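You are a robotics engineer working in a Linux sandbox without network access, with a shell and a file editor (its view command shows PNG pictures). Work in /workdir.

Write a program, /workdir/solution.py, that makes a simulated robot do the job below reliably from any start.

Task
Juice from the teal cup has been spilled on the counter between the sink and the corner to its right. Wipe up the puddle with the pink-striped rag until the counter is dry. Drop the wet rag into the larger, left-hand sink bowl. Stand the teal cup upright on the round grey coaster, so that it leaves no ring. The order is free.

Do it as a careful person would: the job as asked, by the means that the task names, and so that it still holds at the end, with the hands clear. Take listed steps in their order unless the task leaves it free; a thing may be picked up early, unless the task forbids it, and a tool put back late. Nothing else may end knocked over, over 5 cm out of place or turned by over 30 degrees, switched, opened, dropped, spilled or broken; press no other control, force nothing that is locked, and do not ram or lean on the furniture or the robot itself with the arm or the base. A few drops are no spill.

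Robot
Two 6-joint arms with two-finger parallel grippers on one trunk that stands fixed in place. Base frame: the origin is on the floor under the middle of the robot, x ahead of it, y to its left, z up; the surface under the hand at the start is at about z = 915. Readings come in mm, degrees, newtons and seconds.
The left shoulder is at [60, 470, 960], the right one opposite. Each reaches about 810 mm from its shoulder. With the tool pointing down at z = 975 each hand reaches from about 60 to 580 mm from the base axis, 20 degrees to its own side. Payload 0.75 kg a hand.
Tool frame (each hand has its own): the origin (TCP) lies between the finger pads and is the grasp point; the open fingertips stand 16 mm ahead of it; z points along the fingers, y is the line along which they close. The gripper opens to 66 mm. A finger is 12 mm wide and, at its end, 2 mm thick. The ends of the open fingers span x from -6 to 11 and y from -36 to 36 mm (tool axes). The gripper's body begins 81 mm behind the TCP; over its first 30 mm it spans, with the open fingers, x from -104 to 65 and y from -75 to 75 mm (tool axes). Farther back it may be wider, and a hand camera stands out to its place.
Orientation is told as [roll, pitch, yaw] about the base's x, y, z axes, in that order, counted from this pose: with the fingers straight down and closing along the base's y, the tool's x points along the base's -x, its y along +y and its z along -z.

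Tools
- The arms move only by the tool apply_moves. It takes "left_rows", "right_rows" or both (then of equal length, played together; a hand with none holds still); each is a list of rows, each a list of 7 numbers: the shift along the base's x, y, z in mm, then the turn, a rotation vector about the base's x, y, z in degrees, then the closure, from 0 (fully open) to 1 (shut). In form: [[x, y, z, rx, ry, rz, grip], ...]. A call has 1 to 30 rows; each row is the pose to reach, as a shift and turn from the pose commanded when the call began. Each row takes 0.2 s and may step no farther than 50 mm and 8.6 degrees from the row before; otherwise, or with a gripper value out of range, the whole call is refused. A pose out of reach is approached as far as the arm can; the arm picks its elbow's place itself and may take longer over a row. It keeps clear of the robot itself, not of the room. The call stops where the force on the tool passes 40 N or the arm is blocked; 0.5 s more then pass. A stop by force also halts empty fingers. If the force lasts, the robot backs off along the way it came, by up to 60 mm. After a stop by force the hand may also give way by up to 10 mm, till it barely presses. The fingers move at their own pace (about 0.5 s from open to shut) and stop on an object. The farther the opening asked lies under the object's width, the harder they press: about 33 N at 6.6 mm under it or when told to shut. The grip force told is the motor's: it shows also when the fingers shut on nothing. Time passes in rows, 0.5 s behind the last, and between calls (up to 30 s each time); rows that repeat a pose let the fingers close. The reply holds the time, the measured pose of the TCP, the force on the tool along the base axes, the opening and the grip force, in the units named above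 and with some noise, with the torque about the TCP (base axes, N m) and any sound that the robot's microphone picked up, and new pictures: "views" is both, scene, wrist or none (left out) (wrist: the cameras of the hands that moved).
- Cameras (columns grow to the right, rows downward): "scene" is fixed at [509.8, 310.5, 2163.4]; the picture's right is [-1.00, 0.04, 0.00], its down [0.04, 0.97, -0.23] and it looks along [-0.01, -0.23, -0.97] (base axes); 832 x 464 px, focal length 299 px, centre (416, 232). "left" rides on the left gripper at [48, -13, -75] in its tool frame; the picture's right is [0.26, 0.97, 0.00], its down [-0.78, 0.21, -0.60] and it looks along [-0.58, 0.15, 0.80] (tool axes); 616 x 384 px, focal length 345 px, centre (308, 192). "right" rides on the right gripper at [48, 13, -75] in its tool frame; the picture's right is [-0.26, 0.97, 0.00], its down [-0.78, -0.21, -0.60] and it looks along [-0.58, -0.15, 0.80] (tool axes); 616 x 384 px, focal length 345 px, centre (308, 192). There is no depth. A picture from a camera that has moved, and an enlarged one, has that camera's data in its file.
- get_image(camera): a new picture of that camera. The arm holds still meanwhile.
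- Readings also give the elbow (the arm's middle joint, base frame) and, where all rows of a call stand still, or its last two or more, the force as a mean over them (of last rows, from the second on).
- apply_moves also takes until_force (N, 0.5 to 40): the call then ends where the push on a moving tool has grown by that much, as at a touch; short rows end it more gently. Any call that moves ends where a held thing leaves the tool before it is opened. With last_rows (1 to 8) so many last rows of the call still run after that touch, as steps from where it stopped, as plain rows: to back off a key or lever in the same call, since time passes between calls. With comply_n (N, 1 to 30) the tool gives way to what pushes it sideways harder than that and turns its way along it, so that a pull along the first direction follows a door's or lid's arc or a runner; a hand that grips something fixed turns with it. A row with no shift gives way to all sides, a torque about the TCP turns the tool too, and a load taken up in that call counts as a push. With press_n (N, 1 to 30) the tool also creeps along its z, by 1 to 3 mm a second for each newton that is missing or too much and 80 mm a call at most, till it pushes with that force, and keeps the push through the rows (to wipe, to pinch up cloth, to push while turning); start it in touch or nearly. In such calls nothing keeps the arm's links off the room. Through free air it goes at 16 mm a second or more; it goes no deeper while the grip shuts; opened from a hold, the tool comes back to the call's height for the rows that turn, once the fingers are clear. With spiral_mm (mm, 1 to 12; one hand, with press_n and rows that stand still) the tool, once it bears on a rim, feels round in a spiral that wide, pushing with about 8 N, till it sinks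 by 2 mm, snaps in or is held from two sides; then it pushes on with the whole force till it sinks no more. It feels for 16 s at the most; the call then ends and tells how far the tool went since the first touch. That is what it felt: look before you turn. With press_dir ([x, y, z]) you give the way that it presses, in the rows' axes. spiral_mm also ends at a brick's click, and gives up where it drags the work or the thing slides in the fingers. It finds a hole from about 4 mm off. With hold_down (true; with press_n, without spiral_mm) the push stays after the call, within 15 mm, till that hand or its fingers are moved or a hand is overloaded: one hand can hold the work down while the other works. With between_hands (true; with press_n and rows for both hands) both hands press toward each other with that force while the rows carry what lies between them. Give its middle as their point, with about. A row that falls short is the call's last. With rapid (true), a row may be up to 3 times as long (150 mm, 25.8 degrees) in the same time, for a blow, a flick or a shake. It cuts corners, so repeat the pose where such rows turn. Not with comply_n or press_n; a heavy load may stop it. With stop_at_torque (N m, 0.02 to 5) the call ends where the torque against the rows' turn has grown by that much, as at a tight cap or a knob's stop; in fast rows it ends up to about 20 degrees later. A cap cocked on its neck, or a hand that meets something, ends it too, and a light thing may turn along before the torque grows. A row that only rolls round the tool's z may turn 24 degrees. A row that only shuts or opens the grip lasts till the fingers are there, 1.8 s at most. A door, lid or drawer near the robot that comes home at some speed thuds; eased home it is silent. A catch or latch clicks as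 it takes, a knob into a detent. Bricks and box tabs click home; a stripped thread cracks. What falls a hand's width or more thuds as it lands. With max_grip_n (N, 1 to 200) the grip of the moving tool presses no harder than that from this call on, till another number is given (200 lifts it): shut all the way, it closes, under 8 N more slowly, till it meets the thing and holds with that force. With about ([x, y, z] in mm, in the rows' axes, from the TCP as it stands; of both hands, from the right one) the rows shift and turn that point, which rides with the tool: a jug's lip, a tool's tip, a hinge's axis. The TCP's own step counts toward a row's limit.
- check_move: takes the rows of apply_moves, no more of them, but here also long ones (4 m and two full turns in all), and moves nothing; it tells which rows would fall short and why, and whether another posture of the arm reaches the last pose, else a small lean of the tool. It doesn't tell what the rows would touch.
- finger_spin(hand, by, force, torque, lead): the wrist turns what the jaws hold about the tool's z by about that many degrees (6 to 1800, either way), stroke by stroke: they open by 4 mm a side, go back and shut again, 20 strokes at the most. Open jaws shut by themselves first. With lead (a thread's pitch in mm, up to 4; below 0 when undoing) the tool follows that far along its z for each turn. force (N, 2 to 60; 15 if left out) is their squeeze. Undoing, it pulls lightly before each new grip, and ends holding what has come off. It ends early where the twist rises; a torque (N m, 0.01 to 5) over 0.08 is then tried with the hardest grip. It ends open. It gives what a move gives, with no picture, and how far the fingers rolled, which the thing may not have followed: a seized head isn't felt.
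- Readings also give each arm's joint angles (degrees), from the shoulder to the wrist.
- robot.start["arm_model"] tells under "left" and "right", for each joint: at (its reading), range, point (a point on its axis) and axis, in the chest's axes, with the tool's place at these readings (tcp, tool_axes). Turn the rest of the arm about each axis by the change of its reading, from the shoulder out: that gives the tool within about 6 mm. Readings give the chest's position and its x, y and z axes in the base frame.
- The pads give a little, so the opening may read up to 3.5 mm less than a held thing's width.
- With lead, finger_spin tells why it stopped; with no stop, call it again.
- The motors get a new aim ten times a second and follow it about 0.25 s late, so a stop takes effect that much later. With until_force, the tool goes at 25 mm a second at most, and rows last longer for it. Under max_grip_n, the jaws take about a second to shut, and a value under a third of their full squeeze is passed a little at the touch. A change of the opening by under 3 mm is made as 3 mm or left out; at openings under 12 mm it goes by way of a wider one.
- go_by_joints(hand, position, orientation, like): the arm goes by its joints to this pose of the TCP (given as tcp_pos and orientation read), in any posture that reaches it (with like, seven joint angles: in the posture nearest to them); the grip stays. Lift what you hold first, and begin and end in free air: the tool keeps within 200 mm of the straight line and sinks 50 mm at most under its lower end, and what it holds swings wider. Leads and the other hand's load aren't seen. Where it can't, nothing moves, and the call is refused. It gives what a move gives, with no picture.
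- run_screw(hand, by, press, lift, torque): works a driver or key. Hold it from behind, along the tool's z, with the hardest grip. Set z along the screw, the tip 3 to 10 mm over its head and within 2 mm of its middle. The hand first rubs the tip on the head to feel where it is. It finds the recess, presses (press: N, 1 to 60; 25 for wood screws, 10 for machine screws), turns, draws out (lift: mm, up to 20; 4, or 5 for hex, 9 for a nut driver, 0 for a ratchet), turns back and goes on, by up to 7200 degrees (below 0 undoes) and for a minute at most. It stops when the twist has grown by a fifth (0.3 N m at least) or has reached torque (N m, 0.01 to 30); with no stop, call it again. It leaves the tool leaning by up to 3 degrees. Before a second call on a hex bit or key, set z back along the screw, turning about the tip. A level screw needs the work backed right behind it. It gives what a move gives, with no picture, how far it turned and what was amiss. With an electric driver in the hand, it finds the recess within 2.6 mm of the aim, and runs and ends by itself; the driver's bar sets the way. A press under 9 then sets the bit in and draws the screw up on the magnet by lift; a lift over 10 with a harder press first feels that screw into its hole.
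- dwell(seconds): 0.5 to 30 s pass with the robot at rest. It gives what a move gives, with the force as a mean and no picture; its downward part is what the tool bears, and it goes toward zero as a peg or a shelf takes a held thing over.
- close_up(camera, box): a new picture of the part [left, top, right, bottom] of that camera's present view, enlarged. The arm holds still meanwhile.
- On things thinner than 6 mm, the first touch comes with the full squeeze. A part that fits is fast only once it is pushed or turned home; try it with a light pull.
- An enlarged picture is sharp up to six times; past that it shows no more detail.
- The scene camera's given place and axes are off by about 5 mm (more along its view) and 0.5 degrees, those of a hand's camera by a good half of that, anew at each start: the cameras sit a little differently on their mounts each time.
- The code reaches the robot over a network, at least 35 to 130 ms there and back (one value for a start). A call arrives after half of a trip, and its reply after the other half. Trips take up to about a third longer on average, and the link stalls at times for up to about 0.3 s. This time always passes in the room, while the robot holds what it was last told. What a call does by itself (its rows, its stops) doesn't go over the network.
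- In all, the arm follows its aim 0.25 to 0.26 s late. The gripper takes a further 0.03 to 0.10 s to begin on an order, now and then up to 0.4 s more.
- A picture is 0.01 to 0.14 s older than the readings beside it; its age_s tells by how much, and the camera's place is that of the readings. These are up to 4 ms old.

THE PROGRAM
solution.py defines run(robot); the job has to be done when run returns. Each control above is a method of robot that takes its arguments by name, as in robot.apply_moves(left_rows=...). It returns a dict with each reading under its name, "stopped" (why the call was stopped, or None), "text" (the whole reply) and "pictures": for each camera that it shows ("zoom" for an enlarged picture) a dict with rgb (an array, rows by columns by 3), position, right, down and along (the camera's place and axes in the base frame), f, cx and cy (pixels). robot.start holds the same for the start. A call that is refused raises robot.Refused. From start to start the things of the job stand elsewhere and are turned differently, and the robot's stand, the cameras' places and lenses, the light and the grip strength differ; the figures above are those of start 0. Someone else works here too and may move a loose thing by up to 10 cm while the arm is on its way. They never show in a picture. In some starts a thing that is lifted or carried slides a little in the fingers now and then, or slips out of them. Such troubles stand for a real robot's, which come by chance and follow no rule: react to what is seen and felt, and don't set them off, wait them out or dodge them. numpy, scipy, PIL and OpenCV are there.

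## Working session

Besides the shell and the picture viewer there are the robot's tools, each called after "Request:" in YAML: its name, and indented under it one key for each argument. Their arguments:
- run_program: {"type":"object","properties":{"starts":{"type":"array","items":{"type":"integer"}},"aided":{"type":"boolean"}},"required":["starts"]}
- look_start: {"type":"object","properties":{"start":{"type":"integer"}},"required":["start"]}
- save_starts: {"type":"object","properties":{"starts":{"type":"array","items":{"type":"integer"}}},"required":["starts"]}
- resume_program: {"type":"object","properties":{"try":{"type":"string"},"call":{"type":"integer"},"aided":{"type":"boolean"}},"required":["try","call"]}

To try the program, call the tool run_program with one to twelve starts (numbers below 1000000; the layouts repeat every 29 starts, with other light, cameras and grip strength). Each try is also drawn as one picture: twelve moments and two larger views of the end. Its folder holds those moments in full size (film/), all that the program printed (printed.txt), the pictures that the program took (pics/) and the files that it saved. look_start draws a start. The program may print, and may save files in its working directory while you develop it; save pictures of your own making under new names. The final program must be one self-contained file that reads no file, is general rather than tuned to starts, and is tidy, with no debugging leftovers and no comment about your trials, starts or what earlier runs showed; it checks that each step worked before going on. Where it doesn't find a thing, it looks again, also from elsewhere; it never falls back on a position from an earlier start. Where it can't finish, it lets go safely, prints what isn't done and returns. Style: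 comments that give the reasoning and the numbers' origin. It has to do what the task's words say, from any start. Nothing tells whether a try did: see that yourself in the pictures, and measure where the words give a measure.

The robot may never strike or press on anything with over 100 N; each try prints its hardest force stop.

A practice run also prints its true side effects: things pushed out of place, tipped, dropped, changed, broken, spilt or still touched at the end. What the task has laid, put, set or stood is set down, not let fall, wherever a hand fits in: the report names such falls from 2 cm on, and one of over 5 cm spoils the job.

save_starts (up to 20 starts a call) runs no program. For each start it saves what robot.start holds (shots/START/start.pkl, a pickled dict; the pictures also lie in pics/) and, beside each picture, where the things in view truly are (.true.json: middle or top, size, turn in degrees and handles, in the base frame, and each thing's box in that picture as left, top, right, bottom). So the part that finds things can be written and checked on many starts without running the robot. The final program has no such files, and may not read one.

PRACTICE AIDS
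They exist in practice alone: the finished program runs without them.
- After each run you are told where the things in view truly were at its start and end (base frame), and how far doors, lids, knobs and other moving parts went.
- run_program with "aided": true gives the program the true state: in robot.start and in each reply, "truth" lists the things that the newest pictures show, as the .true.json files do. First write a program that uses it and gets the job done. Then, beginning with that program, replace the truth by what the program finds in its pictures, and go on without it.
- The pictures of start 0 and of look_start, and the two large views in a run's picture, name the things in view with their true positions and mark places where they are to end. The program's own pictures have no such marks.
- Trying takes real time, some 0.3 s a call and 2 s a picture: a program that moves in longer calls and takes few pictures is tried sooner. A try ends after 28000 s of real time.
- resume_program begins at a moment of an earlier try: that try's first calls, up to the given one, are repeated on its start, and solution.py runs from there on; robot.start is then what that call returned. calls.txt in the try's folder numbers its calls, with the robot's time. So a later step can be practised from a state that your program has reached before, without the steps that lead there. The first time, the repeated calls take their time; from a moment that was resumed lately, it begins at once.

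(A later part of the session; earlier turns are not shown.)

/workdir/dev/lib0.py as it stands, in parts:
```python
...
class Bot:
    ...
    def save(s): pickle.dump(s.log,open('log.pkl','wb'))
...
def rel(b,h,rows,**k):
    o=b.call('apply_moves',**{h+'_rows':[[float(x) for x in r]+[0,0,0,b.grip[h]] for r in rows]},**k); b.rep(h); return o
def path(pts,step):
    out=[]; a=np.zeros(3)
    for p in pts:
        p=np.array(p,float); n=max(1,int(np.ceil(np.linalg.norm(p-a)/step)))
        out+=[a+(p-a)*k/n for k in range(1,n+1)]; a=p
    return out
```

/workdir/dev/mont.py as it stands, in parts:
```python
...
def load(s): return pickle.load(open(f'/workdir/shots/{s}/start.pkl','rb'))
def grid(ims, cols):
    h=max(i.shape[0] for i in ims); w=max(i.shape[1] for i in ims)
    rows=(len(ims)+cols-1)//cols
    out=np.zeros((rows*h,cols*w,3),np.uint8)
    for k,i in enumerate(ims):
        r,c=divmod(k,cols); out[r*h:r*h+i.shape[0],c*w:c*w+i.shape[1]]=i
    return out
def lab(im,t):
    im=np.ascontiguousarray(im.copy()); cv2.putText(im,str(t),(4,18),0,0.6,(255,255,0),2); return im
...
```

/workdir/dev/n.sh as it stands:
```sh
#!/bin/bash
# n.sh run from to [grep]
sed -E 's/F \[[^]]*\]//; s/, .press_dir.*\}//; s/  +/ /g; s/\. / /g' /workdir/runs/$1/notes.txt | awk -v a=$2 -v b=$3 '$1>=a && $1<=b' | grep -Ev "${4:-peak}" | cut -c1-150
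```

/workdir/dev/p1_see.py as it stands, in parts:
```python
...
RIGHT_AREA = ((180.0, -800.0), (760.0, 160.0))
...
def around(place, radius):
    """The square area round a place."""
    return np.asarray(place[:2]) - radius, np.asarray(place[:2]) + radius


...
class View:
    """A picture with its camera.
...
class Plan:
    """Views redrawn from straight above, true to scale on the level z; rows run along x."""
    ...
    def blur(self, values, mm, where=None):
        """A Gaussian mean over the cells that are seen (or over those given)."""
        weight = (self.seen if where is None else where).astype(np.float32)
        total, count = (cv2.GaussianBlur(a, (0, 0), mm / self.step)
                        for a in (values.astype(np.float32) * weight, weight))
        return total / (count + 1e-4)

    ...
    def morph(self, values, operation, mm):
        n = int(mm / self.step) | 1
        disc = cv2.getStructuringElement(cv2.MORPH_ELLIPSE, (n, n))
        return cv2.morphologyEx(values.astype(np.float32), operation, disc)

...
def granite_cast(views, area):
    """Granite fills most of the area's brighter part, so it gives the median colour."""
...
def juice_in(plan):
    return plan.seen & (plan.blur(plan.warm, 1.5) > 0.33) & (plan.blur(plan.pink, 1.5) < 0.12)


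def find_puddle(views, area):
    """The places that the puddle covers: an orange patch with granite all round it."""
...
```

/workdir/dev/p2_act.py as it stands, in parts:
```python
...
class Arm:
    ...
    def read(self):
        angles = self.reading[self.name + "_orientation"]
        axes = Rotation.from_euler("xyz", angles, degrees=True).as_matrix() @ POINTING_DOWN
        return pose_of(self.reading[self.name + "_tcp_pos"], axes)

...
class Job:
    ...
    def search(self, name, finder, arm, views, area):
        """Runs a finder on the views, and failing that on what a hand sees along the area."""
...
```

Request:
run_program:
  starts: [29,31,33,40,42,43,44,47,52,53,54,55]

```text
start 29: the program ran to its end; ended at 140 s after 108 calls; force stops 0; side effects: none; picture: runs/011_start29/film.png
truly, at the start (base frame, mm): pink rag middle [489.0, -141.0, 922.0], its own corners [[526.0, -26.0, 920.0], [613.0, -120.0, 918.0], [491.0, -276.0, 919.0], [357.0, -131.0, 919.0]], 86% lying open; sink middle [643.0, 534.0, 775.0], turned -90.0 degrees; teal coffee cup middle [592.0, -565.0, 958.0], turned 179.0 degrees; slate coaster middle [384.0, -520.0, 918.0], turned -56.0 degrees; dessert spoon middle [698.0, -34.0, 1008.0], turned 92.0 degrees; clean sign magnet middle [353.0, -155.0, 725.0], turned -90.0 degrees; dessert spoon middle [712.0, -34.0, 1008.0], turned 93.0 degrees; dessert spoon middle [727.0, -34.0, 1008.0], turned 93.0 degrees
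truly, at the end (base frame, mm): pink rag middle [579.0, 504.0, 698.0], its own corners [[492.0, 531.0, 682.0], [520.0, 463.0, 687.0], [563.0, 525.0, 687.0], [546.0, 523.0, 683.0]], 30% lying open; sink middle [643.0, 534.0, 775.0], turned -90.0 degrees; teal coffee cup middle [371.0, -520.0, 964.0], turned 179.0 degrees; slate coaster middle [384.0, -520.0, 918.0], turned -56.0 degrees
truly, parts that move: blender beater turns from 0 (shut) to 360 (open) degrees: 0 at the start, 0 to 0 on the way, 0 at the end; counter soap pump slides from 0 (shut) to 13 (open) mm: -0 at the start, -0 to -0 on the way, -0 at the end; swivel spout turns from -49 (shut) to 21 (open) degrees: 0 at the start, 0 to 0 on the way, 0 at the end

start 31: the program ran to its end; ended at 175 s after 137 calls; force stops 0; side effects: none; picture: runs/011_start31/film.png
truly, at the start (base frame, mm): pink rag middle [389.0, -41.0, 922.0], its own corners [[426.0, 74.0, 920.0], [513.0, -20.0, 918.0], [391.0, -176.0, 919.0], [257.0, -31.0, 919.0]], 86% lying open; sink middle [543.0, 634.0, 775.0], turned -90.0 degrees; teal coffee cup middle [522.0, -573.0, 958.0], turned 0.0 degrees; slate coaster middle [461.0, -388.0, 918.0], turned 57.0 degrees; dessert spoon middle [598.0, 66.0, 1008.0], turned 92.0 degrees; frosted food box middle [660.0, -228.0, 1005.0], turned -90.0 degrees; dessert spoon middle [613.0, 66.0, 1008.0], turned 93.0 degrees; long red box lid middle [660.0, -184.0, 1005.0], turned -90.0 degrees; blender lid middle [710.0, -405.0, 1159.0], turned -98.0 degrees; dessert spoon middle [627.0, 66.0, 1008.0], turned 93.0 degrees; blender jug middle [706.0, -432.0, 1030.0], turned -98.0 degrees; red box lid middle [655.0, -160.0, 991.0], turned -90.0 degrees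; dessert spoon middle [641.0, 66.0, 1008.0], turned 94.0 degrees; blender beater middle [710.0, -405.0, 951.0], turned to 0.0 degrees (shut 0.0, open 360.0); red beaker middle [636.0, -51.0, 968.0], turned -92.0 degrees; small steel bowl middle [672.0, -58.0, 1039.0], turned -67.0 degrees
truly, at the end (base frame, mm): pink rag middle [496.0, 615.0, 691.0], its own corners [[546.0, 507.0, 686.0], [397.0, 612.0, 682.0], [423.0, 665.0, 683.0], [463.0, 590.0, 682.0]], 44% lying open; sink middle [543.0, 634.0, 775.0], turned -90.0 degrees; teal coffee cup middle [475.0, -383.0, 964.0], turned 3.0 degrees; slate coaster middle [461.0, -388.0, 918.0], turned 57.0 degrees; dishwasher power button middle [252.0, -380.0, 853.0], slid to -0.0 (shut 0.0, open 3.0)
truly, parts that move: blender beater turns from 0 (shut) to 360 (open) degrees: 0 at the start, 0 to 0 on the way, 0 at the end; swivel spout turns from -49 (shut) to 21 (open) degrees: 0 at the start, 0 to 0 on the way, 0 at the end; dishwasher power button slides from 0 (shut) to 3 (open) mm: -0 at the start, -0 to -0 on the way, -0 at the end

start 33: the program ran to its end; ended at 225 s after 201 calls; force stops 0; side effects: none; picture: runs/011_start33/film.png
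truly, at the start (base frame, mm): pink rag middle [439.0, -91.0, 922.0], its own corners [[476.0, 24.0, 920.0], [563.0, -70.0, 918.0], [441.0, -226.0, 919.0], [307.0, -81.0, 919.0]], 86% lying open; sink middle [593.0, 584.0, 775.0], turned -90.0 degrees; teal coffee cup middle [546.0, -557.0, 958.0], turned -59.0 degrees; slate coaster middle [374.0, -352.0, 918.0], turned 113.0 degrees; frosted food box middle [710.0, -278.0, 1005.0], turned -90.0 degrees; long red box lid middle [710.0, -234.0, 1005.0], turned -90.0 degrees; dessert spoon middle [648.0, 16.0, 1008.0], turned 92.0 degrees; red box lid middle [705.0, -210.0, 991.0], turned -90.0 degrees; blender lid middle [760.0, -455.0, 1159.0], turned -98.0 degrees; dessert spoon middle [663.0, 16.0, 1008.0], turned 93.0 degrees; blender jug middle [756.0, -482.0, 1030.0], turned -98.0 degrees; dessert spoon middle [677.0, 16.0, 1008.0], turned 93.0 degrees; blender beater middle [760.0, -455.0, 951.0], turned to 0.0 degrees (shut 0.0, open 360.0); dessert spoon middle [691.0, 16.0, 1008.0], turned 94.0 degrees; red beaker middle [686.0, -101.0, 968.0], turned -92.0 degrees; small steel bowl middle [722.0, -108.0, 1039.0], turned -67.0 degrees
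truly, at the end (base frame, mm): pink rag middle [572.0, 532.0, 695.0], its own corners [[505.0, 565.0, 686.0], [528.0, 463.0, 684.0], [526.0, 584.0, 684.0], [517.0, 570.0, 682.0]], 32% lying open; sink middle [593.0, 584.0, 775.0], turned -90.0 degrees; teal coffee cup middle [364.0, -363.0, 964.0], turned -129.0 degrees; slate coaster middle [373.0, -356.0, 918.0], turned 112.0 degrees; dishwasher power button middle [302.0, -430.0, 853.0], slid to -0.0 (shut 0.0, open 3.0)
truly, parts that move: blender beater turns from 0 (shut) to 360 (open) degrees: 0 at the start, 0 to 0 on the way, 0 at the end; swivel spout turns from -49 (shut) to 21 (open) degrees: 0 at the start, 0 to 0 on the way, 0 at the end; dishwasher power button slides from 0 (shut) to 3 (open) mm: -0 at the start, -0 to -0 on the way, -0 at the end

start 40: the program ran to its end; ended at 144 s after 110 calls; force stops 1, the hardest at 40 N; side effects: none; picture: runs/011_start40/film.png
truly, at the start (base frame, mm): pink rag middle [389.0, -41.0, 922.0], its own corners [[426.0, 74.0, 920.0], [513.0, -19.0, 918.0], [392.0, -176.0, 919.0], [257.0, -30.0, 919.0]], 86% lying open; sink middle [543.0, 634.0, 775.0], turned -90.0 degrees; teal coffee cup middle [434.0, -513.0, 958.0], turned -30.0 degrees; slate coaster middle [365.0, -374.0, 918.0], turned 70.0 degrees; dessert spoon middle [598.0, 66.0, 1008.0], turned 92.0 degrees; dessert spoon middle [612.0, 66.0, 1008.0], turned 93.0 degrees; dessert spoon middle [627.0, 66.0, 1008.0], turned 93.0 degrees; long red box lid middle [660.0, -184.0, 1005.0], turned -90.0 degrees; red box lid middle [655.0, -160.0, 991.0], turned -90.0 degrees; frosted food box middle [660.0, -228.0, 1005.0], turned -90.0 degrees; red beaker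 middle [636.0, -51.0, 968.0], turned -92.0 degrees; small steel bowl middle [672.0, -58.0, 1039.0], turned -67.0 degrees
truly, at the end (base frame, mm): pink rag middle [499.0, 619.0, 693.0], its own corners [[430.0, 552.0, 683.0], [431.0, 674.0, 683.0], [481.0, 596.0, 681.0], [448.0, 591.0, 682.0]], 35% lying open; sink middle [543.0, 634.0, 775.0], turned -90.0 degrees; teal coffee cup middle [380.0, -383.0, 964.0], turned -43.0 degrees; slate coaster middle [365.0, -371.0, 918.0], turned 73.0 degrees; dishwasher power button middle [253.0, -380.0, 853.0], slid to -0.0 (shut 0.0, open 3.0)
truly, parts that move: blender beater turns from 0 (shut) to 360 (open) degrees: 0 at the start, 0 to 0 on the way, 0 at the end; swivel spout turns from -49 (shut) to 21 (open) degrees: 0 at the start, 0 to 0 on the way, 0 at the end; dishwasher power button slides from 0 (shut) to 3 (open) mm: -0 at the start, -0 to -0 on the way, -0 at the end
Once more: the right arm was stopped: stopped in row 2 (right hand): the force on the tool passed its limit at 40 N (the readings are from after the stop); the commanded pose is now the measured one.

start 42: the program ran to its end; ended at 163 s after 137 calls; force stops 0; side effects: none; picture: runs/011_start42/film.png
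truly, at the start (base frame, mm): pink rag middle [389.0, -41.0, 922.0], its own corners [[426.0, 74.0, 920.0], [513.0, -19.0, 918.0], [392.0, -176.0, 919.0], [257.0, -30.0, 919.0]], 86% lying open; sink middle [543.0, 634.0, 775.0], turned -90.0 degrees; teal coffee cup middle [503.0, -601.0, 958.0], turned -103.0 degrees; slate coaster middle [357.0, -396.0, 918.0], turned -123.0 degrees; blue sponge middle [500.0, 413.0, 889.0]; frosted food box middle [660.0, -228.0, 1005.0], turned -90.0 degrees; swivel spout middle [746.0, 512.0, 1137.0], turned to 0.0 degrees (shut -49.0, open 21.0); long red box lid middle [660.0, -184.0, 1005.0], turned -90.0 degrees; red box lid middle [655.0, -160.0, 991.0], turned -90.0 degrees; small steel bowl middle [672.0, -58.0, 1039.0], turned -67.0 degrees; white dish rack middle [700.0, -100.0, 978.0], turned -90.0 degrees; tap lever middle [815.0, 429.0, 1005.0], turned to 0.0 degrees (shut 0.0, open 48.0); blender jug middle [706.0, -432.0, 1030.0], turned -98.0 degrees; dessert spoon middle [598.0, 66.0, 1008.0], turned 92.0 degrees; blender beater middle [710.0, -405.0, 951.0], turned to 0.0 degrees (shut 0.0, open 360.0); tea towel middle [210.0, -254.0, 667.0], its own corners [[197.0, -66.0, 495.0], [203.0, -423.0, 489.0], [227.0, -439.0, 543.0], [223.0, -81.0, 536.0]], 6% lying open
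truly, at the end (base frame, mm): pink rag middle [508.0, 617.0, 697.0], its own corners [[455.0, 701.0, 698.0], [442.0, 600.0, 696.0], [462.0, 598.0, 682.0], [447.0, 580.0, 682.0]], 32% lying open; sink middle [543.0, 634.0, 775.0], turned -90.0 degrees; teal coffee cup middle [351.0, -412.0, 964.0], turned -111.0 degrees; slate coaster middle [357.0, -396.0, 918.0], turned -123.0 degrees; dishwasher power button middle [253.0, -380.0, 853.0], slid to -0.0 (shut 0.0, open 3.0); dishwasher start button middle [253.0, -420.0, 853.0], slid to -0.0 (shut 0.0, open 3.0)
truly, parts that move: swivel spout turns from -49 (shut) to 21 (open) degrees: 0 at the start, 0 to 0 on the way, 0 at the end; tap lever turns from 0 (shut) to 48 (open) degrees: 0 at the start, 0 to 0 on the way, 0 at the end; blender beater turns from 0 (shut) to 360 (open) degrees: 0 at the start, 0 to 0 on the way, 0 at the end; dishwasher power button slides from 0 (shut) to 3 (open) mm: -0 at the start, -0 to -0 on the way, -0 at the end; dishwasher start button slides from 0 (shut) to 3 (open) mm: -0 at the start, -0 to -0 on the way, -0 at the end

start 43: the program ran to its end; ended at 192 s after 118 calls; force stops 0; side effects: none; picture: runs/011_start43/film.png
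truly, at the start (base frame, mm): pink rag middle [439.0, -41.0, 922.0], its own corners [[476.0, 74.0, 920.0], [563.0, -20.0, 918.0], [441.0, -176.0, 919.0], [307.0, -31.0, 919.0]], 86% lying open; sink middle [593.0, 634.0, 775.0], turned -90.0 degrees; teal coffee cup middle [564.0, -456.0, 958.0], turned 99.0 degrees; slate coaster middle [331.0, -442.0, 918.0], turned 107.0 degrees; dessert spoon middle [648.0, 66.0, 1008.0], turned 92.0 degrees; frosted food box middle [710.0, -228.0, 1005.0], turned -90.0 degrees; dessert spoon middle [663.0, 66.0, 1008.0], turned 93.0 degrees; long red box lid middle [710.0, -184.0, 1005.0], turned -90.0 degrees; red box lid middle [705.0, -160.0, 991.0], turned -90.0 degrees; dessert spoon middle [677.0, 66.0, 1008.0], turned 93.0 degrees; dessert spoon middle [691.0, 66.0, 1008.0], turned 94.0 degrees; red beaker middle [686.0, -51.0, 968.0], turned -92.0 degrees; small steel bowl middle [722.0, -58.0, 1039.0], turned -67.0 degrees; blender lid middle [760.0, -405.0, 1159.0], turned -98.0 degrees; tea towel middle [260.0, -254.0, 667.0], its own corners [[247.0, -66.0, 495.0], [253.0, -423.0, 489.0], [277.0, -439.0, 543.0], [273.0, -81.0, 536.0]], 6% lying open; blender jug middle [756.0, -432.0, 1030.0], turned -98.0 degrees
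truly, at the end (base frame, mm): pink rag middle [551.0, 584.0, 692.0], its own corners [[487.0, 513.0, 691.0], [527.0, 509.0, 690.0], [503.0, 639.0, 687.0], [478.0, 631.0, 682.0]], 39% lying open; sink middle [593.0, 634.0, 775.0], turned -90.0 degrees; teal coffee cup middle [334.0, -427.0, 964.0], turned 80.0 degrees; slate coaster middle [331.0, -442.0, 918.0], turned 107.0 degrees; dishwasher power button middle [302.0, -380.0, 853.0], slid to -0.0 (shut 0.0, open 3.0); dishwasher start button middle [302.0, -420.0, 853.0], slid to -0.0 (shut 0.0, open 3.0)
truly, parts that move: blender beater turns from 0 (shut) to 360 (open) degrees: 0 at the start, 0 to 0 on the way, 0 at the end; swivel spout turns from -49 (shut) to 21 (open) degrees: 0 at the start, 0 to 0 on the way, 0 at the end; dishwasher power button slides from 0 (shut) to 3 (open) mm: -0 at the start, -0 to -0 on the way, -0 at the end; dishwasher start button slides from 0 (shut) to 3 (open) mm: -0 at the start, -0 to -0 on the way, -0 at the end

start 44: the program ran to its end; ended at 122 s after 87 calls; force stops 0; side effects: none; picture: runs/011_start44/film.png
truly, at the start (base frame, mm): pink rag middle [389.0, -41.0, 922.0], its own corners [[426.0, 74.0, 920.0], [513.0, -19.0, 918.0], [392.0, -176.0, 919.0], [257.0, -30.0, 919.0]], 86% lying open; sink middle [543.0, 634.0, 775.0], turned -90.0 degrees; teal coffee cup middle [495.0, -538.0, 958.0], turned 173.0 degrees; slate coaster middle [366.0, -539.0, 918.0], turned 6.0 degrees; dessert spoon middle [598.0, 66.0, 1008.0], turned 92.0 degrees; dessert spoon middle [612.0, 66.0, 1008.0], turned 93.0 degrees; dessert spoon middle [627.0, 66.0, 1008.0], turned 93.0 degrees; dessert spoon middle [641.0, 66.0, 1008.0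], turned 94.0 degrees; frosted food box middle [660.0, -228.0, 1005.0], turned -90.0 degrees; long red box lid middle [660.0, -184.0, 1005.0], turned -90.0 degrees; red box lid middle [655.0, -160.0, 991.0], turned -90.0 degrees; red beaker middle [636.0, -51.0, 968.0], turned -92.0 degrees; small steel bowl middle [672.0, -58.0, 1039.0], turned -67.0 degrees; blender lid middle [710.0, -405.0, 1159.0], turned -98.0 degrees; blender jug middle [706.0, -432.0, 1030.0], turned -98.0 degrees; blender beater middle [710.0, -405.0, 951.0], turned to 0.0 degrees (shut 0.0, open 360.0)
truly, at the end (base frame, mm): pink rag middle [496.0, 588.0, 690.0], its own corners [[405.0, 585.0, 690.0], [447.0, 526.0, 702.0], [485.0, 676.0, 682.0], [426.0, 627.0, 682.0]], 44% lying open; sink middle [543.0, 634.0, 775.0], turned -90.0 degrees; teal coffee cup middle [354.0, -536.0, 964.0], turned 170.0 degrees; slate coaster middle [366.0, -539.0, 918.0], turned 6.0 degrees; dishwasher power button middle [253.0, -380.0, 853.0], slid to -0.0 (shut 0.0, open 3.0); dishwasher start button middle [253.0, -420.0, 853.0], slid to -0.0 (shut 0.0, open 3.0)
truly, parts that move: blender beater turns from 0 (shut) to 360 (open) degrees: 0 at the start, 0 to 0 on the way, 0 at the end; swivel spout turns from -49 (shut) to 21 (open) degrees: 0 at the start, 0 to 0 on the way, 0 at the end; dishwasher power button slides from 0 (shut) to 3 (open) mm: -0 at the start, -0 to -0 on the way, -0 at the end; dishwasher start button slides from 0 (shut) to 3 (open) mm: -0 at the start, -0 to -0 on the way, -0 at the end

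start 47: the program ran to its end; ended at 161 s after 128 calls; force stops 0; side effects: none; picture: runs/011_start47/film.png
truly, at the start (base frame, mm): pink rag middle [439.0, -41.0, 922.0], its own corners [[476.0, 74.0, 920.0], [563.0, -20.0, 918.0], [441.0, -176.0, 919.0], [307.0, -31.0, 919.0]], 86% lying open; sink middle [593.0, 634.0, 775.0], turned -90.0 degrees; teal coffee cup middle [477.0, -514.0, 958.0], turned -37.0 degrees; slate coaster middle [423.0, -388.0, 918.0], turned -96.0 degrees; frosted food box middle [710.0, -228.0, 1005.0], turned -90.0 degrees; dessert spoon middle [648.0, 66.0, 1008.0], turned 92.0 degrees; long red box lid middle [710.0, -184.0, 1005.0], turned -90.0 degrees; dessert spoon middle [663.0, 66.0, 1008.0], turned 93.0 degrees; clean sign magnet middle [303.0, -55.0, 725.0], turned -90.0 degrees; red box lid middle [705.0, -160.0, 991.0], turned -90.0 degrees; dessert spoon middle [677.0, 66.0, 1008.0], turned 93.0 degrees; dessert spoon middle [691.0, 66.0, 1008.0], turned 94.0 degrees; blender lid middle [760.0, -405.0, 1159.0], turned -98.0 degrees; blender jug middle [756.0, -432.0, 1030.0], turned -98.0 degrees; red beaker middle [686.0, -51.0, 968.0], turned -92.0 degrees; blender beater middle [760.0, -405.0, 951.0], turned to 0.0 degrees (shut 0.0, open 360.0)
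truly, at the end (base frame, mm): pink rag middle [567.0, 638.0, 698.0], its own corners [[491.0, 711.0, 698.0], [516.0, 595.0, 685.0], [528.0, 593.0, 685.0], [521.0, 582.0, 686.0]], 33% lying open; sink middle [593.0, 634.0, 775.0], turned -90.0 degrees; teal coffee cup middle [433.0, -402.0, 964.0], turned -53.0 degrees; slate coaster middle [423.0, -388.0, 918.0], turned -96.0 degrees; dishwasher power button middle [302.0, -380.0, 853.0], slid to -0.0 (shut 0.0, open 3.0); dishwasher start button middle [302.0, -420.0, 853.0], slid to -0.0 (shut 0.0, open 3.0)
truly, parts that move: blender beater turns from 0 (shut) to 360 (open) degrees: 0 at the start, 0 to 0 on the way, 0 at the end; swivel spout turns from -49 (shut) to 21 (open) degrees: 0 at the start, 0 to 0 on the way, 0 at the end; dishwasher power button slides from 0 (shut) to 3 (open) mm: -0 at the start, -0 to -0 on the way, -0 at the end; dishwasher start button slides from 0 (shut) to 3 (open) mm: -0 at the start, -0 to -0 on the way, -0 at the end

start 52: the program ran to its end; ended at 148 s after 116 calls; force stops 0; side effects: none; picture: runs/011_start52/film.png
truly, at the start (base frame, mm): pink rag middle [389.0, -41.0, 922.0], its own corners [[426.0, 74.0, 920.0], [513.0, -19.0, 918.0], [392.0, -176.0, 919.0], [257.0, -30.0, 919.0]], 86% lying open; sink middle [543.0, 634.0, 775.0], turned -90.0 degrees; teal coffee cup middle [473.0, -373.0, 958.0], turned 173.0 degrees; slate coaster middle [345.0, -570.0, 918.0], turned -36.0 degrees; blue sponge middle [500.0, 413.0, 889.0]; frosted food box middle [660.0, -228.0, 1005.0], turned -90.0 degrees; long red box lid middle [660.0, -184.0, 1005.0], turned -90.0 degrees; swivel spout middle [746.0, 512.0, 1137.0],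 turned to 0.0 degrees (shut -49.0, open 21.0); red box lid middle [655.0, -160.0, 991.0], turned -90.0 degrees; red beaker middle [636.0, -51.0, 968.0], turned -92.0 degrees; small steel bowl middle [672.0, -58.0, 1039.0], turned -67.0 degrees; blender jug middle [706.0, -432.0, 1030.0], turned -98.0 degrees; white dish rack middle [700.0, -100.0, 978.0], turned -90.0 degrees; blender beater middle [710.0, -405.0, 951.0], turned to 0.0 degrees (shut 0.0, open 360.0)
truly, at the end (base frame, mm): pink rag middle [512.0, 627.0, 693.0], its own corners [[478.0, 548.0, 686.0], [458.0, 668.0, 687.0], [453.0, 620.0, 682.0], [437.0, 611.0, 703.0]], 35% lying open; sink middle [543.0, 634.0, 775.0], turned -90.0 degrees; teal coffee cup middle [332.0, -563.0, 964.0], turned 144.0 degrees; slate coaster middle [345.0, -570.0, 918.0], turned -36.0 degrees; dishwasher power button middle [253.0, -380.0, 853.0], slid to -0.0 (shut 0.0, open 3.0)
truly, parts that move: swivel spout turns from -49 (shut) to 21 (open) degrees: 0 at the start, 0 to 0 on the way, 0 at the end; blender beater turns from 0 (shut) to 360 (open) degrees: 0 at the start, 0 to 0 on the way, 0 at the end; dishwasher power button slides from 0 (shut) to 3 (open) mm: -0 at the start, -0 to -0 on the way, -0 at the end

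start 53: the program ran to its end; ended at 160 s after 113 calls; force stops 0; side effects: none; picture: runs/011_start53/film.png
truly, at the start (base frame, mm): pink rag middle [389.0, -41.0, 922.0], its own corners [[426.0, 74.0, 920.0], [513.0, -19.0, 918.0], [392.0, -176.0, 919.0], [257.0, -30.0, 919.0]], 86% lying open; sink middle [543.0, 634.0, 775.0], turned -90.0 degrees; teal coffee cup middle [519.0, -385.0, 958.0], turned -82.0 degrees; slate coaster middle [394.0, -383.0, 918.0], turned -18.0 degrees; dessert spoon middle [598.0, 66.0, 1008.0], turned 92.0 degrees; dessert spoon middle [612.0, 66.0, 1008.0], turned 93.0 degrees; dessert spoon middle [627.0, 66.0, 1008.0], turned 93.0 degrees; dessert spoon middle [641.0, 66.0, 1008.0], turned 94.0 degrees; long red box lid middle [660.0, -184.0, 1005.0], turned -90.0 degrees; red box lid middle [655.0, -160.0, 991.0], turned -90.0 degrees; frosted food box middle [660.0, -228.0, 1005.0], turned -90.0 degrees; red beaker middle [636.0, -51.0, 968.0], turned -92.0 degrees; small steel bowl middle [672.0, -58.0, 1039.0], turned -67.0 degrees; white dish rack middle [700.0, -100.0, 978.0], turned -90.0 degrees; blue sponge middle [500.0, 413.0, 889.0]; tea towel middle [210.0, -254.0, 667.0], its own corners [[197.0, -66.0, 495.0], [203.0, -423.0, 489.0], [227.0, -439.0, 543.0], [223.0, -81.0, 536.0]], 6% lying open
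truly, at the end (base frame, mm): pink rag middle [511.0, 599.0, 691.0], its own corners [[425.0, 566.0, 682.0], [454.0, 547.0, 690.0], [475.0, 664.0, 682.0], [454.0, 656.0, 683.0]], 41% lying open; sink middle [543.0, 634.0, 775.0], turned -90.0 degrees; teal coffee cup middle [393.0, -400.0, 964.0], turned -93.0 degrees; slate coaster middle [394.0, -383.0, 918.0], turned -18.0 degrees; dishwasher power button middle [253.0, -380.0, 853.0], slid to -0.0 (shut 0.0, open 3.0); dishwasher start button middle [253.0, -420.0, 853.0], slid to -0.0 (shut 0.0, open 3.0)
truly, parts that move: blender beater turns from 0 (shut) to 360 (open) degrees: 0 at the start, 0 to 0 on the way, 0 at the end; swivel spout turns from -49 (shut) to 21 (open) degrees: 0 at the start, 0 to 0 on the way, 0 at the end; dishwasher power button slides from 0 (shut) to 3 (open) mm: -0 at the start, -0 to -0 on the way, -0 at the end; dishwasher start button slides from 0 (shut) to 3 (open) mm: -0 at the start, -0 to -0 on the way, -0 at the end
Once more: the cup is no longer where it was.

start 54: the program ran to its end; ended at 118 s after 83 calls; force stops 0; side effects: none; picture: runs/011_start54/film.png
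truly, at the start (base frame, mm): pink rag middle [389.0, -41.0, 922.0], its own corners [[426.0, 74.0, 920.0], [513.0, -20.0, 918.0], [391.0, -176.0, 919.0], [257.0, -31.0, 919.0]], 86% lying open; sink middle [543.0, 634.0, 775.0], turned -90.0 degrees; teal coffee cup middle [471.0, -409.0, 958.0], turned 70.0 degrees; slate coaster middle [279.0, -388.0, 918.0], turned -98.0 degrees; dessert spoon middle [598.0, 66.0, 1008.0], turned 92.0 degrees; dessert spoon middle [613.0, 66.0, 1008.0], turned 93.0 degrees; dessert spoon middle [627.0, 66.0, 1008.0], turned 93.0 degrees; dessert spoon middle [641.0, 66.0, 1008.0], turned 94.0 degrees; red beaker middle [636.0, -51.0, 968.0], turned -92.0 degrees; long red box lid middle [660.0, -184.0, 1005.0], turned -90.0 degrees; red box lid middle [655.0, -160.0, 991.0], turned -90.0 degrees; frosted food box middle [660.0, -228.0, 1005.0], turned -90.0 degrees; small steel bowl middle [672.0, -58.0, 1039.0], turned -67.0 degrees; white dish rack middle [700.0, -100.0, 978.0], turned -90.0 degrees
truly, at the end (base frame, mm): pink rag middle [505.0, 649.0, 697.0], its own corners [[427.0, 718.0, 703.0], [452.0, 597.0, 691.0], [466.0, 595.0, 683.0], [478.0, 582.0, 683.0]], 34% lying open; sink middle [543.0, 634.0, 775.0], turned -90.0 degrees; teal coffee cup middle [286.0, -375.0, 964.0], turned 76.0 degrees; slate coaster middle [279.0, -388.0, 918.0], turned -98.0 degrees; dishwasher power button middle [252.0, -380.0, 853.0], slid to -0.0 (shut 0.0, open 3.0); dishwasher start button middle [252.0, -420.0, 853.0], slid to -0.0 (shut 0.0, open 3.0)
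truly, parts that move: blender beater turns from 0 (shut) to 360 (open) degrees: 0 at the start, 0 to 0 on the way, 0 at the end; swivel spout turns from -49 (shut) to 21 (open) degrees: 0 at the start, 0 to 0 on the way, 0 at the end; dishwasher power button slides from 0 (shut) to 3 (open) mm: -0 at the start, -0 to -0 on the way, -0 at the end; dishwasher start button slides from 0 (shut) to 3 (open) mm: -0 at the start, -0 to -0 on the way, -0 at the end

start 55: the program ran to its end; ended at 154 s after 120 calls; force stops 0; side effects: none; picture: runs/011_start55/film.png
truly, at the start (base frame, mm): pink rag middle [389.0, -41.0, 922.0], its own corners [[426.0, 74.0, 920.0], [513.0, -19.0, 918.0], [392.0, -176.0, 919.0], [257.0, -30.0, 919.0]], 86% lying open; sink middle [543.0, 634.0, 775.0], turned -90.0 degrees; teal coffee cup middle [446.0, -513.0, 958.0], turned 165.0 degrees; slate coaster middle [285.0, -324.0, 918.0], turned 151.0 degrees; dessert spoon middle [598.0, 66.0, 1008.0], turned 92.0 degrees; dessert spoon middle [612.0, 66.0, 1008.0], turned 93.0 degrees; frosted food box middle [660.0, -228.0, 1005.0], turned -90.0 degrees; long red box lid middle [660.0, -184.0, 1005.0], turned -90.0 degrees; dessert spoon middle [627.0, 66.0, 1008.0], turned 93.0 degrees; red box lid middle [655.0, -160.0, 991.0], turned -90.0 degrees; dessert spoon middle [641.0, 66.0, 1008.0], turned 94.0 degrees; red beaker middle [636.0, -51.0, 968.0], turned -92.0 degrees; clean sign magnet middle [253.0, -55.0, 725.0], turned -90.0 degrees; small steel bowl middle [672.0, -58.0, 1039.0], turned -67.0 degrees; blender lid middle [710.0, -405.0, 1159.0], turned -98.0 degrees; blender jug middle [706.0, -432.0, 1030.0], turned -98.0 degrees
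truly, at the end (base frame, mm): pink rag middle [485.0, 623.0, 699.0], its own corners [[407.0, 588.0, 686.0], [423.0, 677.0, 682.0], [454.0, 618.0, 682.0], [469.0, 586.0, 682.0]], 32% lying open; sink middle [543.0, 634.0, 775.0], turned -90.0 degrees; teal coffee cup middle [275.0, -316.0, 964.0], turned 144.0 degrees; slate coaster middle [285.0, -324.0, 918.0], turned 151.0 degrees; dishwasher power button middle [253.0, -380.0, 853.0], slid to -0.0 (shut 0.0, open 3.0); dishwasher start button middle [253.0, -420.0, 853.0], slid to -0.0 (shut 0.0, open 3.0)
truly, parts that move: blender beater turns from 0 (shut) to 360 (open) degrees: 0 at the start, 0 to 0 on the way, 0 at the end; swivel spout turns from -49 (shut) to 21 (open) degrees: 0 at the start, 0 to 0 on the way, 0 at the end; dishwasher power button slides from 0 (shut) to 3 (open) mm: -0 at the start, -0 to -0 on the way, -0 at the end; dishwasher start button slides from 0 (shut) to 3 (open) mm: -0 at the start, -0 to -0 on the way, -0 at the end
```

```bash
cd /workdir && cat > dev/sum2.py <<'E'
import sys,glob,re
for d in sorted(glob.glob(f'/workdir/runs/{sys.argv[1]}_start*'),key=lambda s:int(s.split('start')[1])):
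    T=open(d+'/notes.txt').read().split('\n')
    off=[re.search(r'off ([\d.]+)',l).group(1) for l in T if ' off ' in l]
    wet=[l.split()[3] for l in T if re.match(r'\d+ [\d.]+ wet',l)]
    gr=[l.split('grasp')[1].strip().replace(' ','') for l in T if ' grasp ' in l]
    mg=[l.split()[3].split('.')[0] for l in T if ' margin ' in l]
    print(d.split('start')[1],'off',*[o[:-1] for o in off],'| grasp',*gr,'| wet',*wet,'| margin',*set(mg),'| pinch',sum(' pinch ' in l for l in T),'| unseen',sum('sees cup None' in l for l in T),sum('not seen in bowl' in l for l in T),'| stops',[l.split()[0] for l in T if 'stopped' in l or 'left the' in l])
E
python dev/sum2.py 011; ls runs/011_start29 runs/011_start29/film | head -30
```

```text
29 off 227.8 5.5 2.6 2.6 | grasp (30,6) (0,0) | wet 0 | margin 84 | pinch 1 | unseen 0 0 | stops []
31 off 191.7 8.0 3.5 3.5 | grasp (40,0) (40,0) | wet 83 0 | margin 49 52 | pinch 1 | unseen 0 0 | stops []
33 off 251.5 8.9 5.0 6.3 3.6 25.3 3.6 | grasp (30,0) (0,0) (0,0) (0,0) (0,0) | wet 0 | margin 96 | pinch 1 | unseen 1 0 | stops []
40 off 141.4 11.7 3.6 3.6 | grasp (0,0) (0,0) | wet 0 | margin 104 | pinch 1 | unseen 0 0 | stops ['31']
42 off 241.9 5.3 5.4 3.1 3.1 | grasp (40,0) (0,0) (0,0) | wet 0 | margin 76 | pinch 1 | unseen 0 0 | stops []
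43 off 239.4 4.2 3.8 | grasp (80,0) | wet 75 66 75 75 0 | margin 97 96 95 94 | pinch 1 | unseen 0 0 | stops []
44 off 146.0 4.5 4.5 | grasp (0,6) | wet 0 | margin 86 | pinch 1 | unseen 0 0 | stops []
47 off 123.5 5.7 3.0 3.0 | grasp (0,0) (0,0) | wet 0 | margin 93 | pinch 1 | unseen 0 0 | stops []
52 off 241.5 10.5 3.5 3.5 | grasp (20,15) (0,0) | wet 0 | margin 102 | pinch 1 | unseen 2 0 | stops []
53 off 123.0 197.7 1.1 1.1 | grasp (120,0) | wet 66 0 | margin 91 98 | pinch 1 | unseen 1 0 | stops []
54 off 191.7 4.0 4.0 | grasp (40,0) | wet 0 | margin 103 | pinch 1 | unseen 0 0 | stops []
55 off 262.6 6.8 4.9 4.9 | grasp (0,0) (0,0) | wet 0 | margin 86 | pinch 1 | unseen 0 0 | stops []
runs/011_start29:
calls.txt
film
film.png
log.pkl
notes.txt
pics
printed.txt
solution.py

runs/011_start29/film:
00_0s.png
01_13s.png
02_24s.png
03_35s.png
04_48s.png
05_60s.png
06_71s.png
07_84s.png
08_101s.png
09_114s.png
10_130s.png
11_140s.png
```

```bash
cd /workdir && dev/n.sh 011_start40 17 36 | cut -c1-125; echo; grep -E " off | wet |pinch" runs/011_start33/notes.txt | cut -c1-110; echo; grep -E " wet " runs/011_start43/notes.txt runs/011_start31/notes.txt runs/011_start53/notes.txt| cut -c1-110; grep -h "found puddle\|found sink" runs/011_start43/notes.txt runs/011_start31/notes.txt runs/011_start53/notes.txt
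```

```text
17 17.5 right 3 goal [ 327 -490.2 1031 0 0 0 ] at [ 324.5 -492.2 1031.8 -0.1 0.3 -0.2] open 46.00 
18 17.5 right look 83 error [ 0.1 15.9 -3.9 1.1 -0.2 1.4]
18 17.5 hand sees cup [ 327 -525 915.]
18 17.5 grasp (0, 0)
19 19.2 right 4 goal [ 327 -489.8 985 0 0 0 ] at [ 325 -491.1 992.3 -0.3 -1.2 -0.3] open 46.00 
20 20.1 right 1 goal [ 327 -489.8 985 0 0 0 ] at [ 326 -489.3 984.2 -0 -0.1 0 ] open 46.00 
21 20.1 right look 29 error [-0.4 15.3 -2.3 1.1 -0 1.4]
21 20.1 hand sees cup [ 326.5 -525.5 915 ]
22 21.9 right 4 goal [ 326 -490.1 986.2 0 0.1 -0 ] at [ 325.5 -489.8 985.5 -0.1 0.2 -0 ] open 3.70 
23 21.9 right look None error [-0.4 15.3 -2.3 1.1 -0 1.4]
23 21.9 hand sees cup [ 324 -525 915.]
24 23.3 right 3 goal [ 325.5 -489.8 1015.5 -0.1 0.2 -0 ] at [ 322.8 -488.7 1003.7 0.2 2.3 0 ] open 3.70 
25 24.3 right 2 goal [ 325.5 -489.8 1015.5 -0.1 0.2 -0 ] at [ 326.1 -488.9 1013.1 0 0.6 -0 ] open 3.70 
26 25.9 right 5 goal [ 345.5 -407.5 1015.5 -0.1 0.2 -0 ] at [ 343.6 -410.3 1021.6 -0.1 -1.1 0.2] open 3.50 
27 27.5 right 5 goal [ 365.5 -325.3 1015.5 -0.1 0.2 -0 ] at [ 365 -327.9 1019.7 -0.6 -0.9 0.1] open 3.20 
28 27.5 right look 15 error [-3.3 13.8 -2.3 1.1 -0 1.4]
29 28.7 right 2 goal [ 365.5 -325.3 1004.5 -0.1 0.2 -0 ] at [ 364 -321.1 1017.5 1 -1 -0.1] open 3.50 
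30 29.7 right 2 goal [ 365.5 -325.3 1004.5 -0.1 0.2 -0 ] at [ 366.6 -319.6 1017.1 1.4 -1.6 0.1] open 3.50 
31 31.0 right 2 goal [ 365.5 -325.3 1004.5 -0.1 0.2 -0 ] at [ 368.3 -322.6 1011.8 0.6 -1 -0.1] open 3.90 stopped in row 2 (ri
32 32.6 right 5 goal [ 368.3 -322.6 1011.8 0.6 -1 -0.1] at [ 368.4 -322.7 1011.8 0.6 -1.2 -0.3] open 3.90 {'press_n': 3.0 
33 34.8 right 3 goal [ 368.4 -322.7 1011.8 0.6 -1.2 -0.3] at [ 368.5 -323.7 1012.2 0.4 -1.3 -0.5] open 32.90 
34 36.0 right 3 goal [ 368.5 -323.7 1057 0.4 -1.3 -0.5] at [ 368.3 -323 1047 0.1 -0.2 -0.1] open 32.90 
35 38.8 right 11 goal [ 60 -229.9 1149.8 0 0 60 ] at [ 61 -230.1 1151.6 0.7 -0 60.3] open 65.80 

9 8.6 cup [ 538.5 -543.5  915. ] coaster [ 372. -355.  921.] off 251.50 handle -60.00
36 39.5 cup [ 366. -363.  921.] coaster [ 371.5 -356.   921. ] off 8.90 handle -75.00
64 65.5 cup [ 375.  -359.5  921. ] coaster [ 372.  -355.5  921. ] off 5.00 handle -85.00
101 97.9 cup [ 377. -353.  921.] coaster [ 372.5 -357.5  921. ] off 6.36 handle -95.00
129 124.7 cup [ 375. -360.  921.] coaster [ 372. -358.  921.] off 3.61 handle -105.00
134 129.0 pinch [ 428.  -104.   937.     0.    -0.    45.4] seen (4548, 1.0, 0.0)
151 164.3 wet 0 
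173 199.0 cup [ 364.5 -384.   921. ] coaster [ 371.  -359.5  921. ] off 25.35 handle -115.00
201 224.2 cup [ 373.  -355.5  921. ] coaster [ 371.  -358.5  921. ] off 3.61 handle -130.00

runs/011_start43/notes.txt:60 85.6 wet 75 [ 575.5 -255.   915. ]
runs/011_start43/notes.txt:69 102.5 wet 66 [ 575. -255.  915.]
runs/011_start43/notes.txt:78 119.8 wet 75 [ 575.5 -255.   915. ]
runs/011_start43/notes.txt:87 137.0 wet 75 [ 575.5 -255.   915. ]
runs/011_start43/notes.txt:96 154.4 wet 0 
runs/011_start31/notes.txt:106 123.8 wet 83 [ 513.5 -258.3  915. ]
runs/011_start31/notes.txt:115 140.8 wet 0 
runs/011_start53/notes.txt:82 107.0 wet 66 [ 496. -263.  915.]
runs/011_start53/notes.txt:91 124.5 wet 0 
6 8.3 found sink [584. 624. 915.] 1
6 8.3 found puddle [ 514.4 -251.8  915. ] 2045
5 7.6 found sink [528. 636. 915.] 1
5 7.6 found puddle [ 451.3 -256.3  915. ] 1976
5 7.2 found sink [544. 596. 915.] 1
5 7.2 found puddle [ 461.3 -273.9  915. ] 1908
```

```bash
cd /workdir && cat > dev/wetpic.py <<'E'
# wetpic.py run: plan views of the puddle's site: first survey, then each check
import sys,re; sys.path.insert(0,'/workdir/dev')
from t_see import *
from mont import *
ims=[]
for run in sys.argv[1:]:
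    d='/workdir/runs/'+run; L=pickle.load(open(d+'/log.pkl','rb')); T=open(d+'/notes.txt').read()
    m=re.search(r'found puddle \[\s*([-\d.]+)\s+([-\d.]+)',T); P=np.array([float(m.group(1)),float(m.group(2))])
    first=[i for i in range(len(L)) if L[i][0]=='close_up'][:2]
    for idx in [first]+[[int(i)] for i in re.findall(r'(?m)^(\d+) [\d.]+ wet',T)]:
        V=[View(L[i][2]['pictures']['zoom'],(0,0)) for i in idx]; p=Plan(V,around(P,95),915,0.6)
        l,r,y=p.light,p.red,p.yellow; g=l-(r-y)/3; rgb=np.clip(np.exp(np.dstack([g+r,g,g-y]))-6,0,255)*p.seen[...,None]
        ims.append(lab(np.ascontiguousarray(rgb[::-1,::-1].astype(np.uint8)),f'{run[9:]}:{idx[-1]}'))
Image.fromarray(grid(ims,6)).save('/workdir/dev/a.png')
E
python dev/wetpic.py 011_start43 011_start31 011_start53
```

```text
(no output)
```

View /workdir/dev/a.png

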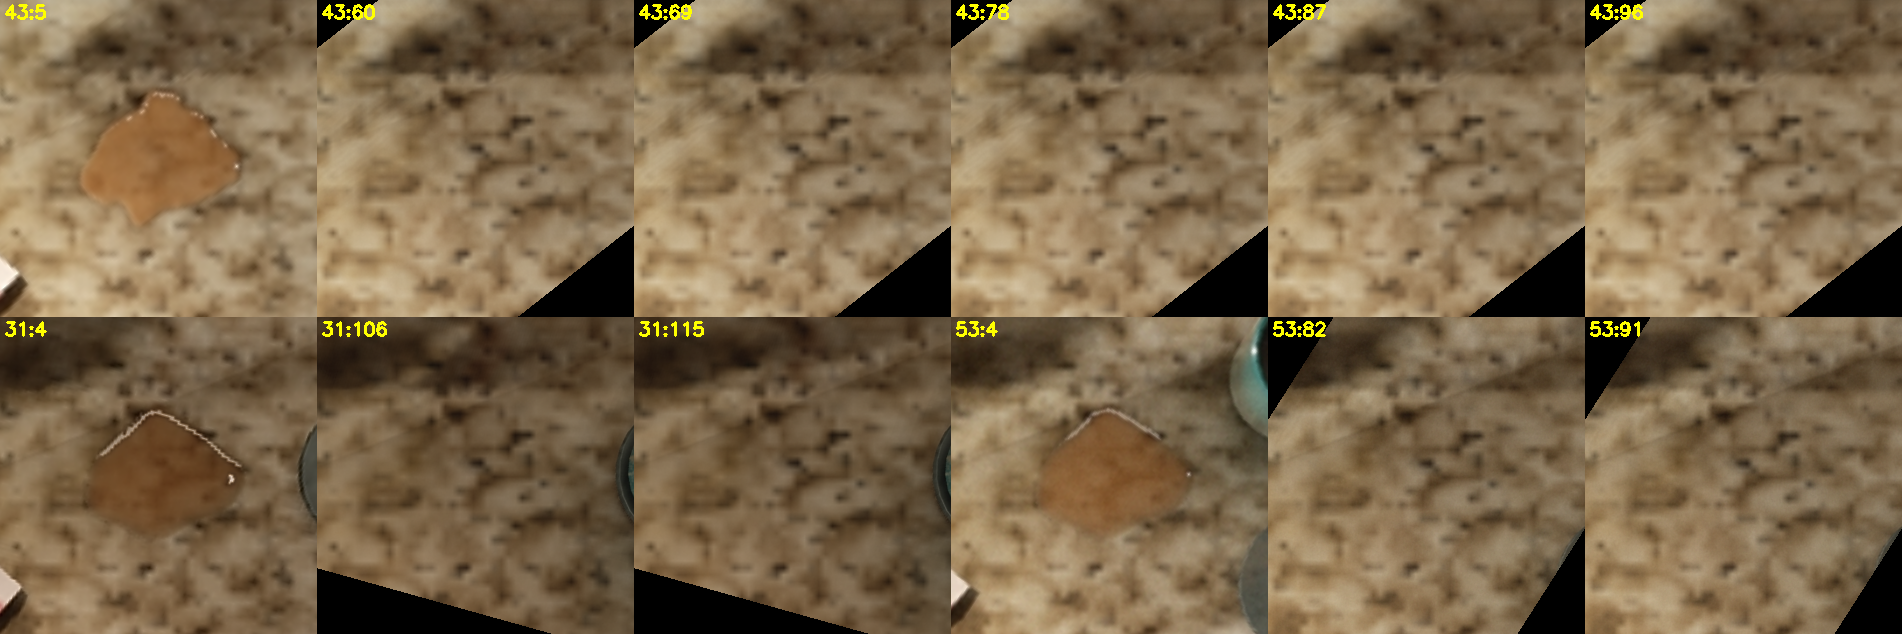

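```bash
cd /workdir && cat > dev/t_wet2.py <<'E'
import sys,re,glob; sys.path.insert(0,'/workdir/dev')
from t_see import *
for d in sorted(glob.glob('/workdir/runs/011_start*')):
    L=pickle.load(open(d+'/log.pkl','rb')); T=open(d+'/notes.txt').read()
    first=[i for i in range(len(L)) if L[i][0]=='close_up'][:2]
    Z=[L[i][2]['pictures']['zoom'] for i in first]; cast=granite_cast([View(z,(0,0)) for z in Z],RIGHT_AREA); V=[View(z,cast) for z in Z]
    pu=find_puddle(V,RIGHT_AREA); area=(pu.min(0)[:2]-30,pu.max(0)[:2]+30)
    def st(V,m=None):
        p=Plan(V,area,915,1.0); rel=p.blur(p.light,1.5)-np.median(p.light[p.seen]); j=p.morph(juice_in(p),cv2.MORPH_OPEN,m)>0
        w=p.blur(p.warm,1.5)
        return 'none' if not j.any() else '%d l %.2f %.2f %.2f w %.2f %.2f'%(j.sum(),*np.percentile(rel[j],[2,50,98]),*np.percentile(w[j],[50,98]))
    i=int(re.findall(r'(?m)^(\d+) [\d.]+ wet',T)[0])
    print(d[-2:],'juice',st(V,9),'| dry5',st([View(L[i][2]['pictures']['zoom'],cast)],5))
E
cd dev; python t_wet2.py; cd ..; dev/n.sh 011_start33 136 156 | cut -c1-120; python - <<'E'
import sys; sys.path.insert(0,'/workdir/dev')
from mont import *
import glob
fs=sorted(glob.glob('/workdir/runs/011_start33/film/*.png')); print([f[-11:] for f in fs], Image.open(fs[0]).size)
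E
```

```text
29 juice 4618 l -0.44 -0.18 -0.04 w 0.50 0.64 | dry5 69 l -0.98 -0.75 -0.53 w 0.38 0.41
31 juice 4023 l -0.45 -0.25 -0.12 w 0.50 0.66 | dry5 217 l -0.89 -0.72 -0.22 w 0.36 0.40
33 juice 3935 l -0.39 -0.17 -0.02 w 0.48 0.63 | dry5 423 l -0.99 -0.45 -0.20 w 0.36 0.41
40 juice 3285 l -0.27 -0.12 -0.02 w 0.41 0.50 | dry5 60 l -0.98 -0.76 -0.59 w 0.39 0.46
42 juice 3789 l -0.73 -0.40 -0.22 w 0.44 0.57 | dry5 48 l -1.05 -0.85 -0.68 w 0.38 0.40
43 juice 4457 l -0.37 -0.13 0.02 w 0.49 0.61 | dry5 174 l -0.95 -0.74 -0.57 w 0.37 0.42
44 juice 4836 l -0.53 -0.18 -0.03 w 0.52 0.64 | dry5 135 l -1.10 -0.90 -0.65 w 0.37 0.40
47 juice 3707 l -0.33 -0.15 -0.02 w 0.46 0.61 | dry5 28 l -1.01 -0.92 -0.82 w 0.35 0.37
52 juice 3883 l -0.43 -0.20 -0.05 w 0.43 0.61 | dry5 77 l -1.03 -0.77 -0.40 w 0.38 0.42
53 juice 4197 l -0.35 -0.15 0.00 w 0.49 0.65 | dry5 219 l -1.02 -0.46 -0.22 w 0.36 0.43
54 juice 4291 l -0.43 -0.22 -0.07 w 0.50 0.67 | dry5 71 l -1.04 -0.78 -0.24 w 0.35 0.38
55 juice 4171 l -0.42 -0.24 -0.05 w 0.57 0.68 | dry5 170 l -0.62 -0.45 -0.24 w 0.35 0.37
136 131.8 right 2 goal [ 428 -104 949 0 0 45.4] at [ 426 -104 950.9 0.3 -0.1 45.8] open 65.50 
137 133.4 right 5 goal [ 427 -104 949.9 0.1 -0 45.6] at [ 425.6 -104.3 937.2 0.3 -0.1 45.7] open 65.50 {'press_n': 4.0 
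138 135.0 right 5 goal [ 425.6 -104.3 937.2 0.3 -0.1 45.7] at [ 426.7 -103.8 935.1 0.5 -0.5 45.1] open 65.50 {'press_n':
139 136.6 right 5 goal [ 426.7 -103.8 935.1 0.5 -0.5 45.1] at [ 426.7 -103.8 935.1 0.5 -0.5 45.1] open 65.50 {'press_n':
140 140.3 right 6 goal [ 426.7 -103.8 935.1 0.5 -0.5 45.1] at [ 427.5 -105.3 935.4 0.7 -0.5 45.1] open 4.00 {'press_n': 
141 142.5 right 8 goal [ 410.5 -121.8 1115 6.3 -6.4 45.4] at [ 412 -119.2 1087.1 3.9 -4.2 45.3] open 4.00 
142 144.9 right 9 goal [ 487.5 -210.5 1100 -11.5 -16.4 90 ] at [ 485.3 -209.5 1106.8 -10.1 -15.4 90 ] open 4.00 
143 146.7 right 6 goal [ 507.5 -260.5 967 -11.5 -16.4 90 ] at [ 503.5 -260.8 958.2 -11.3 -14.6 90.6] open 4.00 
144 148.2 right 5 goal [ 505.5 -260.6 962.6 -11.4 -15.5 90.3] at [ 503.9 -261.3 949.1 -11 -15.3 90.6] open 4.00 {'press_
145 149.8 right 5 goal [ 503.9 -261.3 949.1 -11 -15.3 90.6] at [ 504.9 -261.6 946 -11 -16.1 90.5] open 4.00 {'press_n': 
146 151.4 right 5 goal [ 504.9 -261.6 946 -11 -16.1 90.5] at [ 504.9 -261.6 946 -10.9 -16.2 90.5] open 4.00 {'press_n': 
147 156.4 right 22 goal [ 489.7 -347 946 -11.5 -16.4 90 ] at [ 494.5 -349.9 944.9 -11.3 -17.4 89.8] open 4.00 {'press_n'
148 160.6 right 18 goal [ 507.5 -260.5 946 -11.5 -16.4 90 ] at [ 516.2 -269.3 944.7 -11.2 -18.5 89.3] open 4.00 {'press_
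149 162.2 right 5 goal [ 487.5 -240.5 1100 -11.5 -16.4 90 ] at [ 481.3 -232.7 1079.1 -11.9 -13.5 90.3] open 4.00 
150 164.3 right 8 goal [ 366 -108 1115 4.6 -3.9 49.8] at [ 363.4 -105 1104.1 3.6 -3.4 51 ] open 4.00 
150 164.3 margin 96.95
151 164.3 wet 0 
152 167.1 right 10 goal [ 391 -98 1105 35 0 90.] at [ 391.2 -92.9 1090.4 33.8 2 89 ] open 4.00 
153 168.1 right 2 goal [ 391 -98 1105 35 0 90.] at [ 392 -98.1 1106.3 35.7 0.2 89.9] open 4.00 
154 171.4 left 14 goal [ 391 27.6 1083.6 -75 -0 -90 ] at [ 385.9 31.2 1078.8 -74.4 1.4 -90.4] open 65.90 
155 174.0 left 10 goal [ 391 -102.8 1048.7 -75 -0 -90 ] at [ 392.6 -102 1046.3 -74.9 1.1 -90.3] open 65.90 
156 174.0 left look None error [-9.7 3.3 2.8 0 0 0 ]
['m/00_0s.png', '/01_20s.png', '/02_37s.png', '/03_48s.png', '/04_65s.png', '/05_82s.png', '06_101s.png', '07_121s.png', '08_145s.png', '09_167s.png', '10_196s.png', '11_225s.png'] (640, 400)
```

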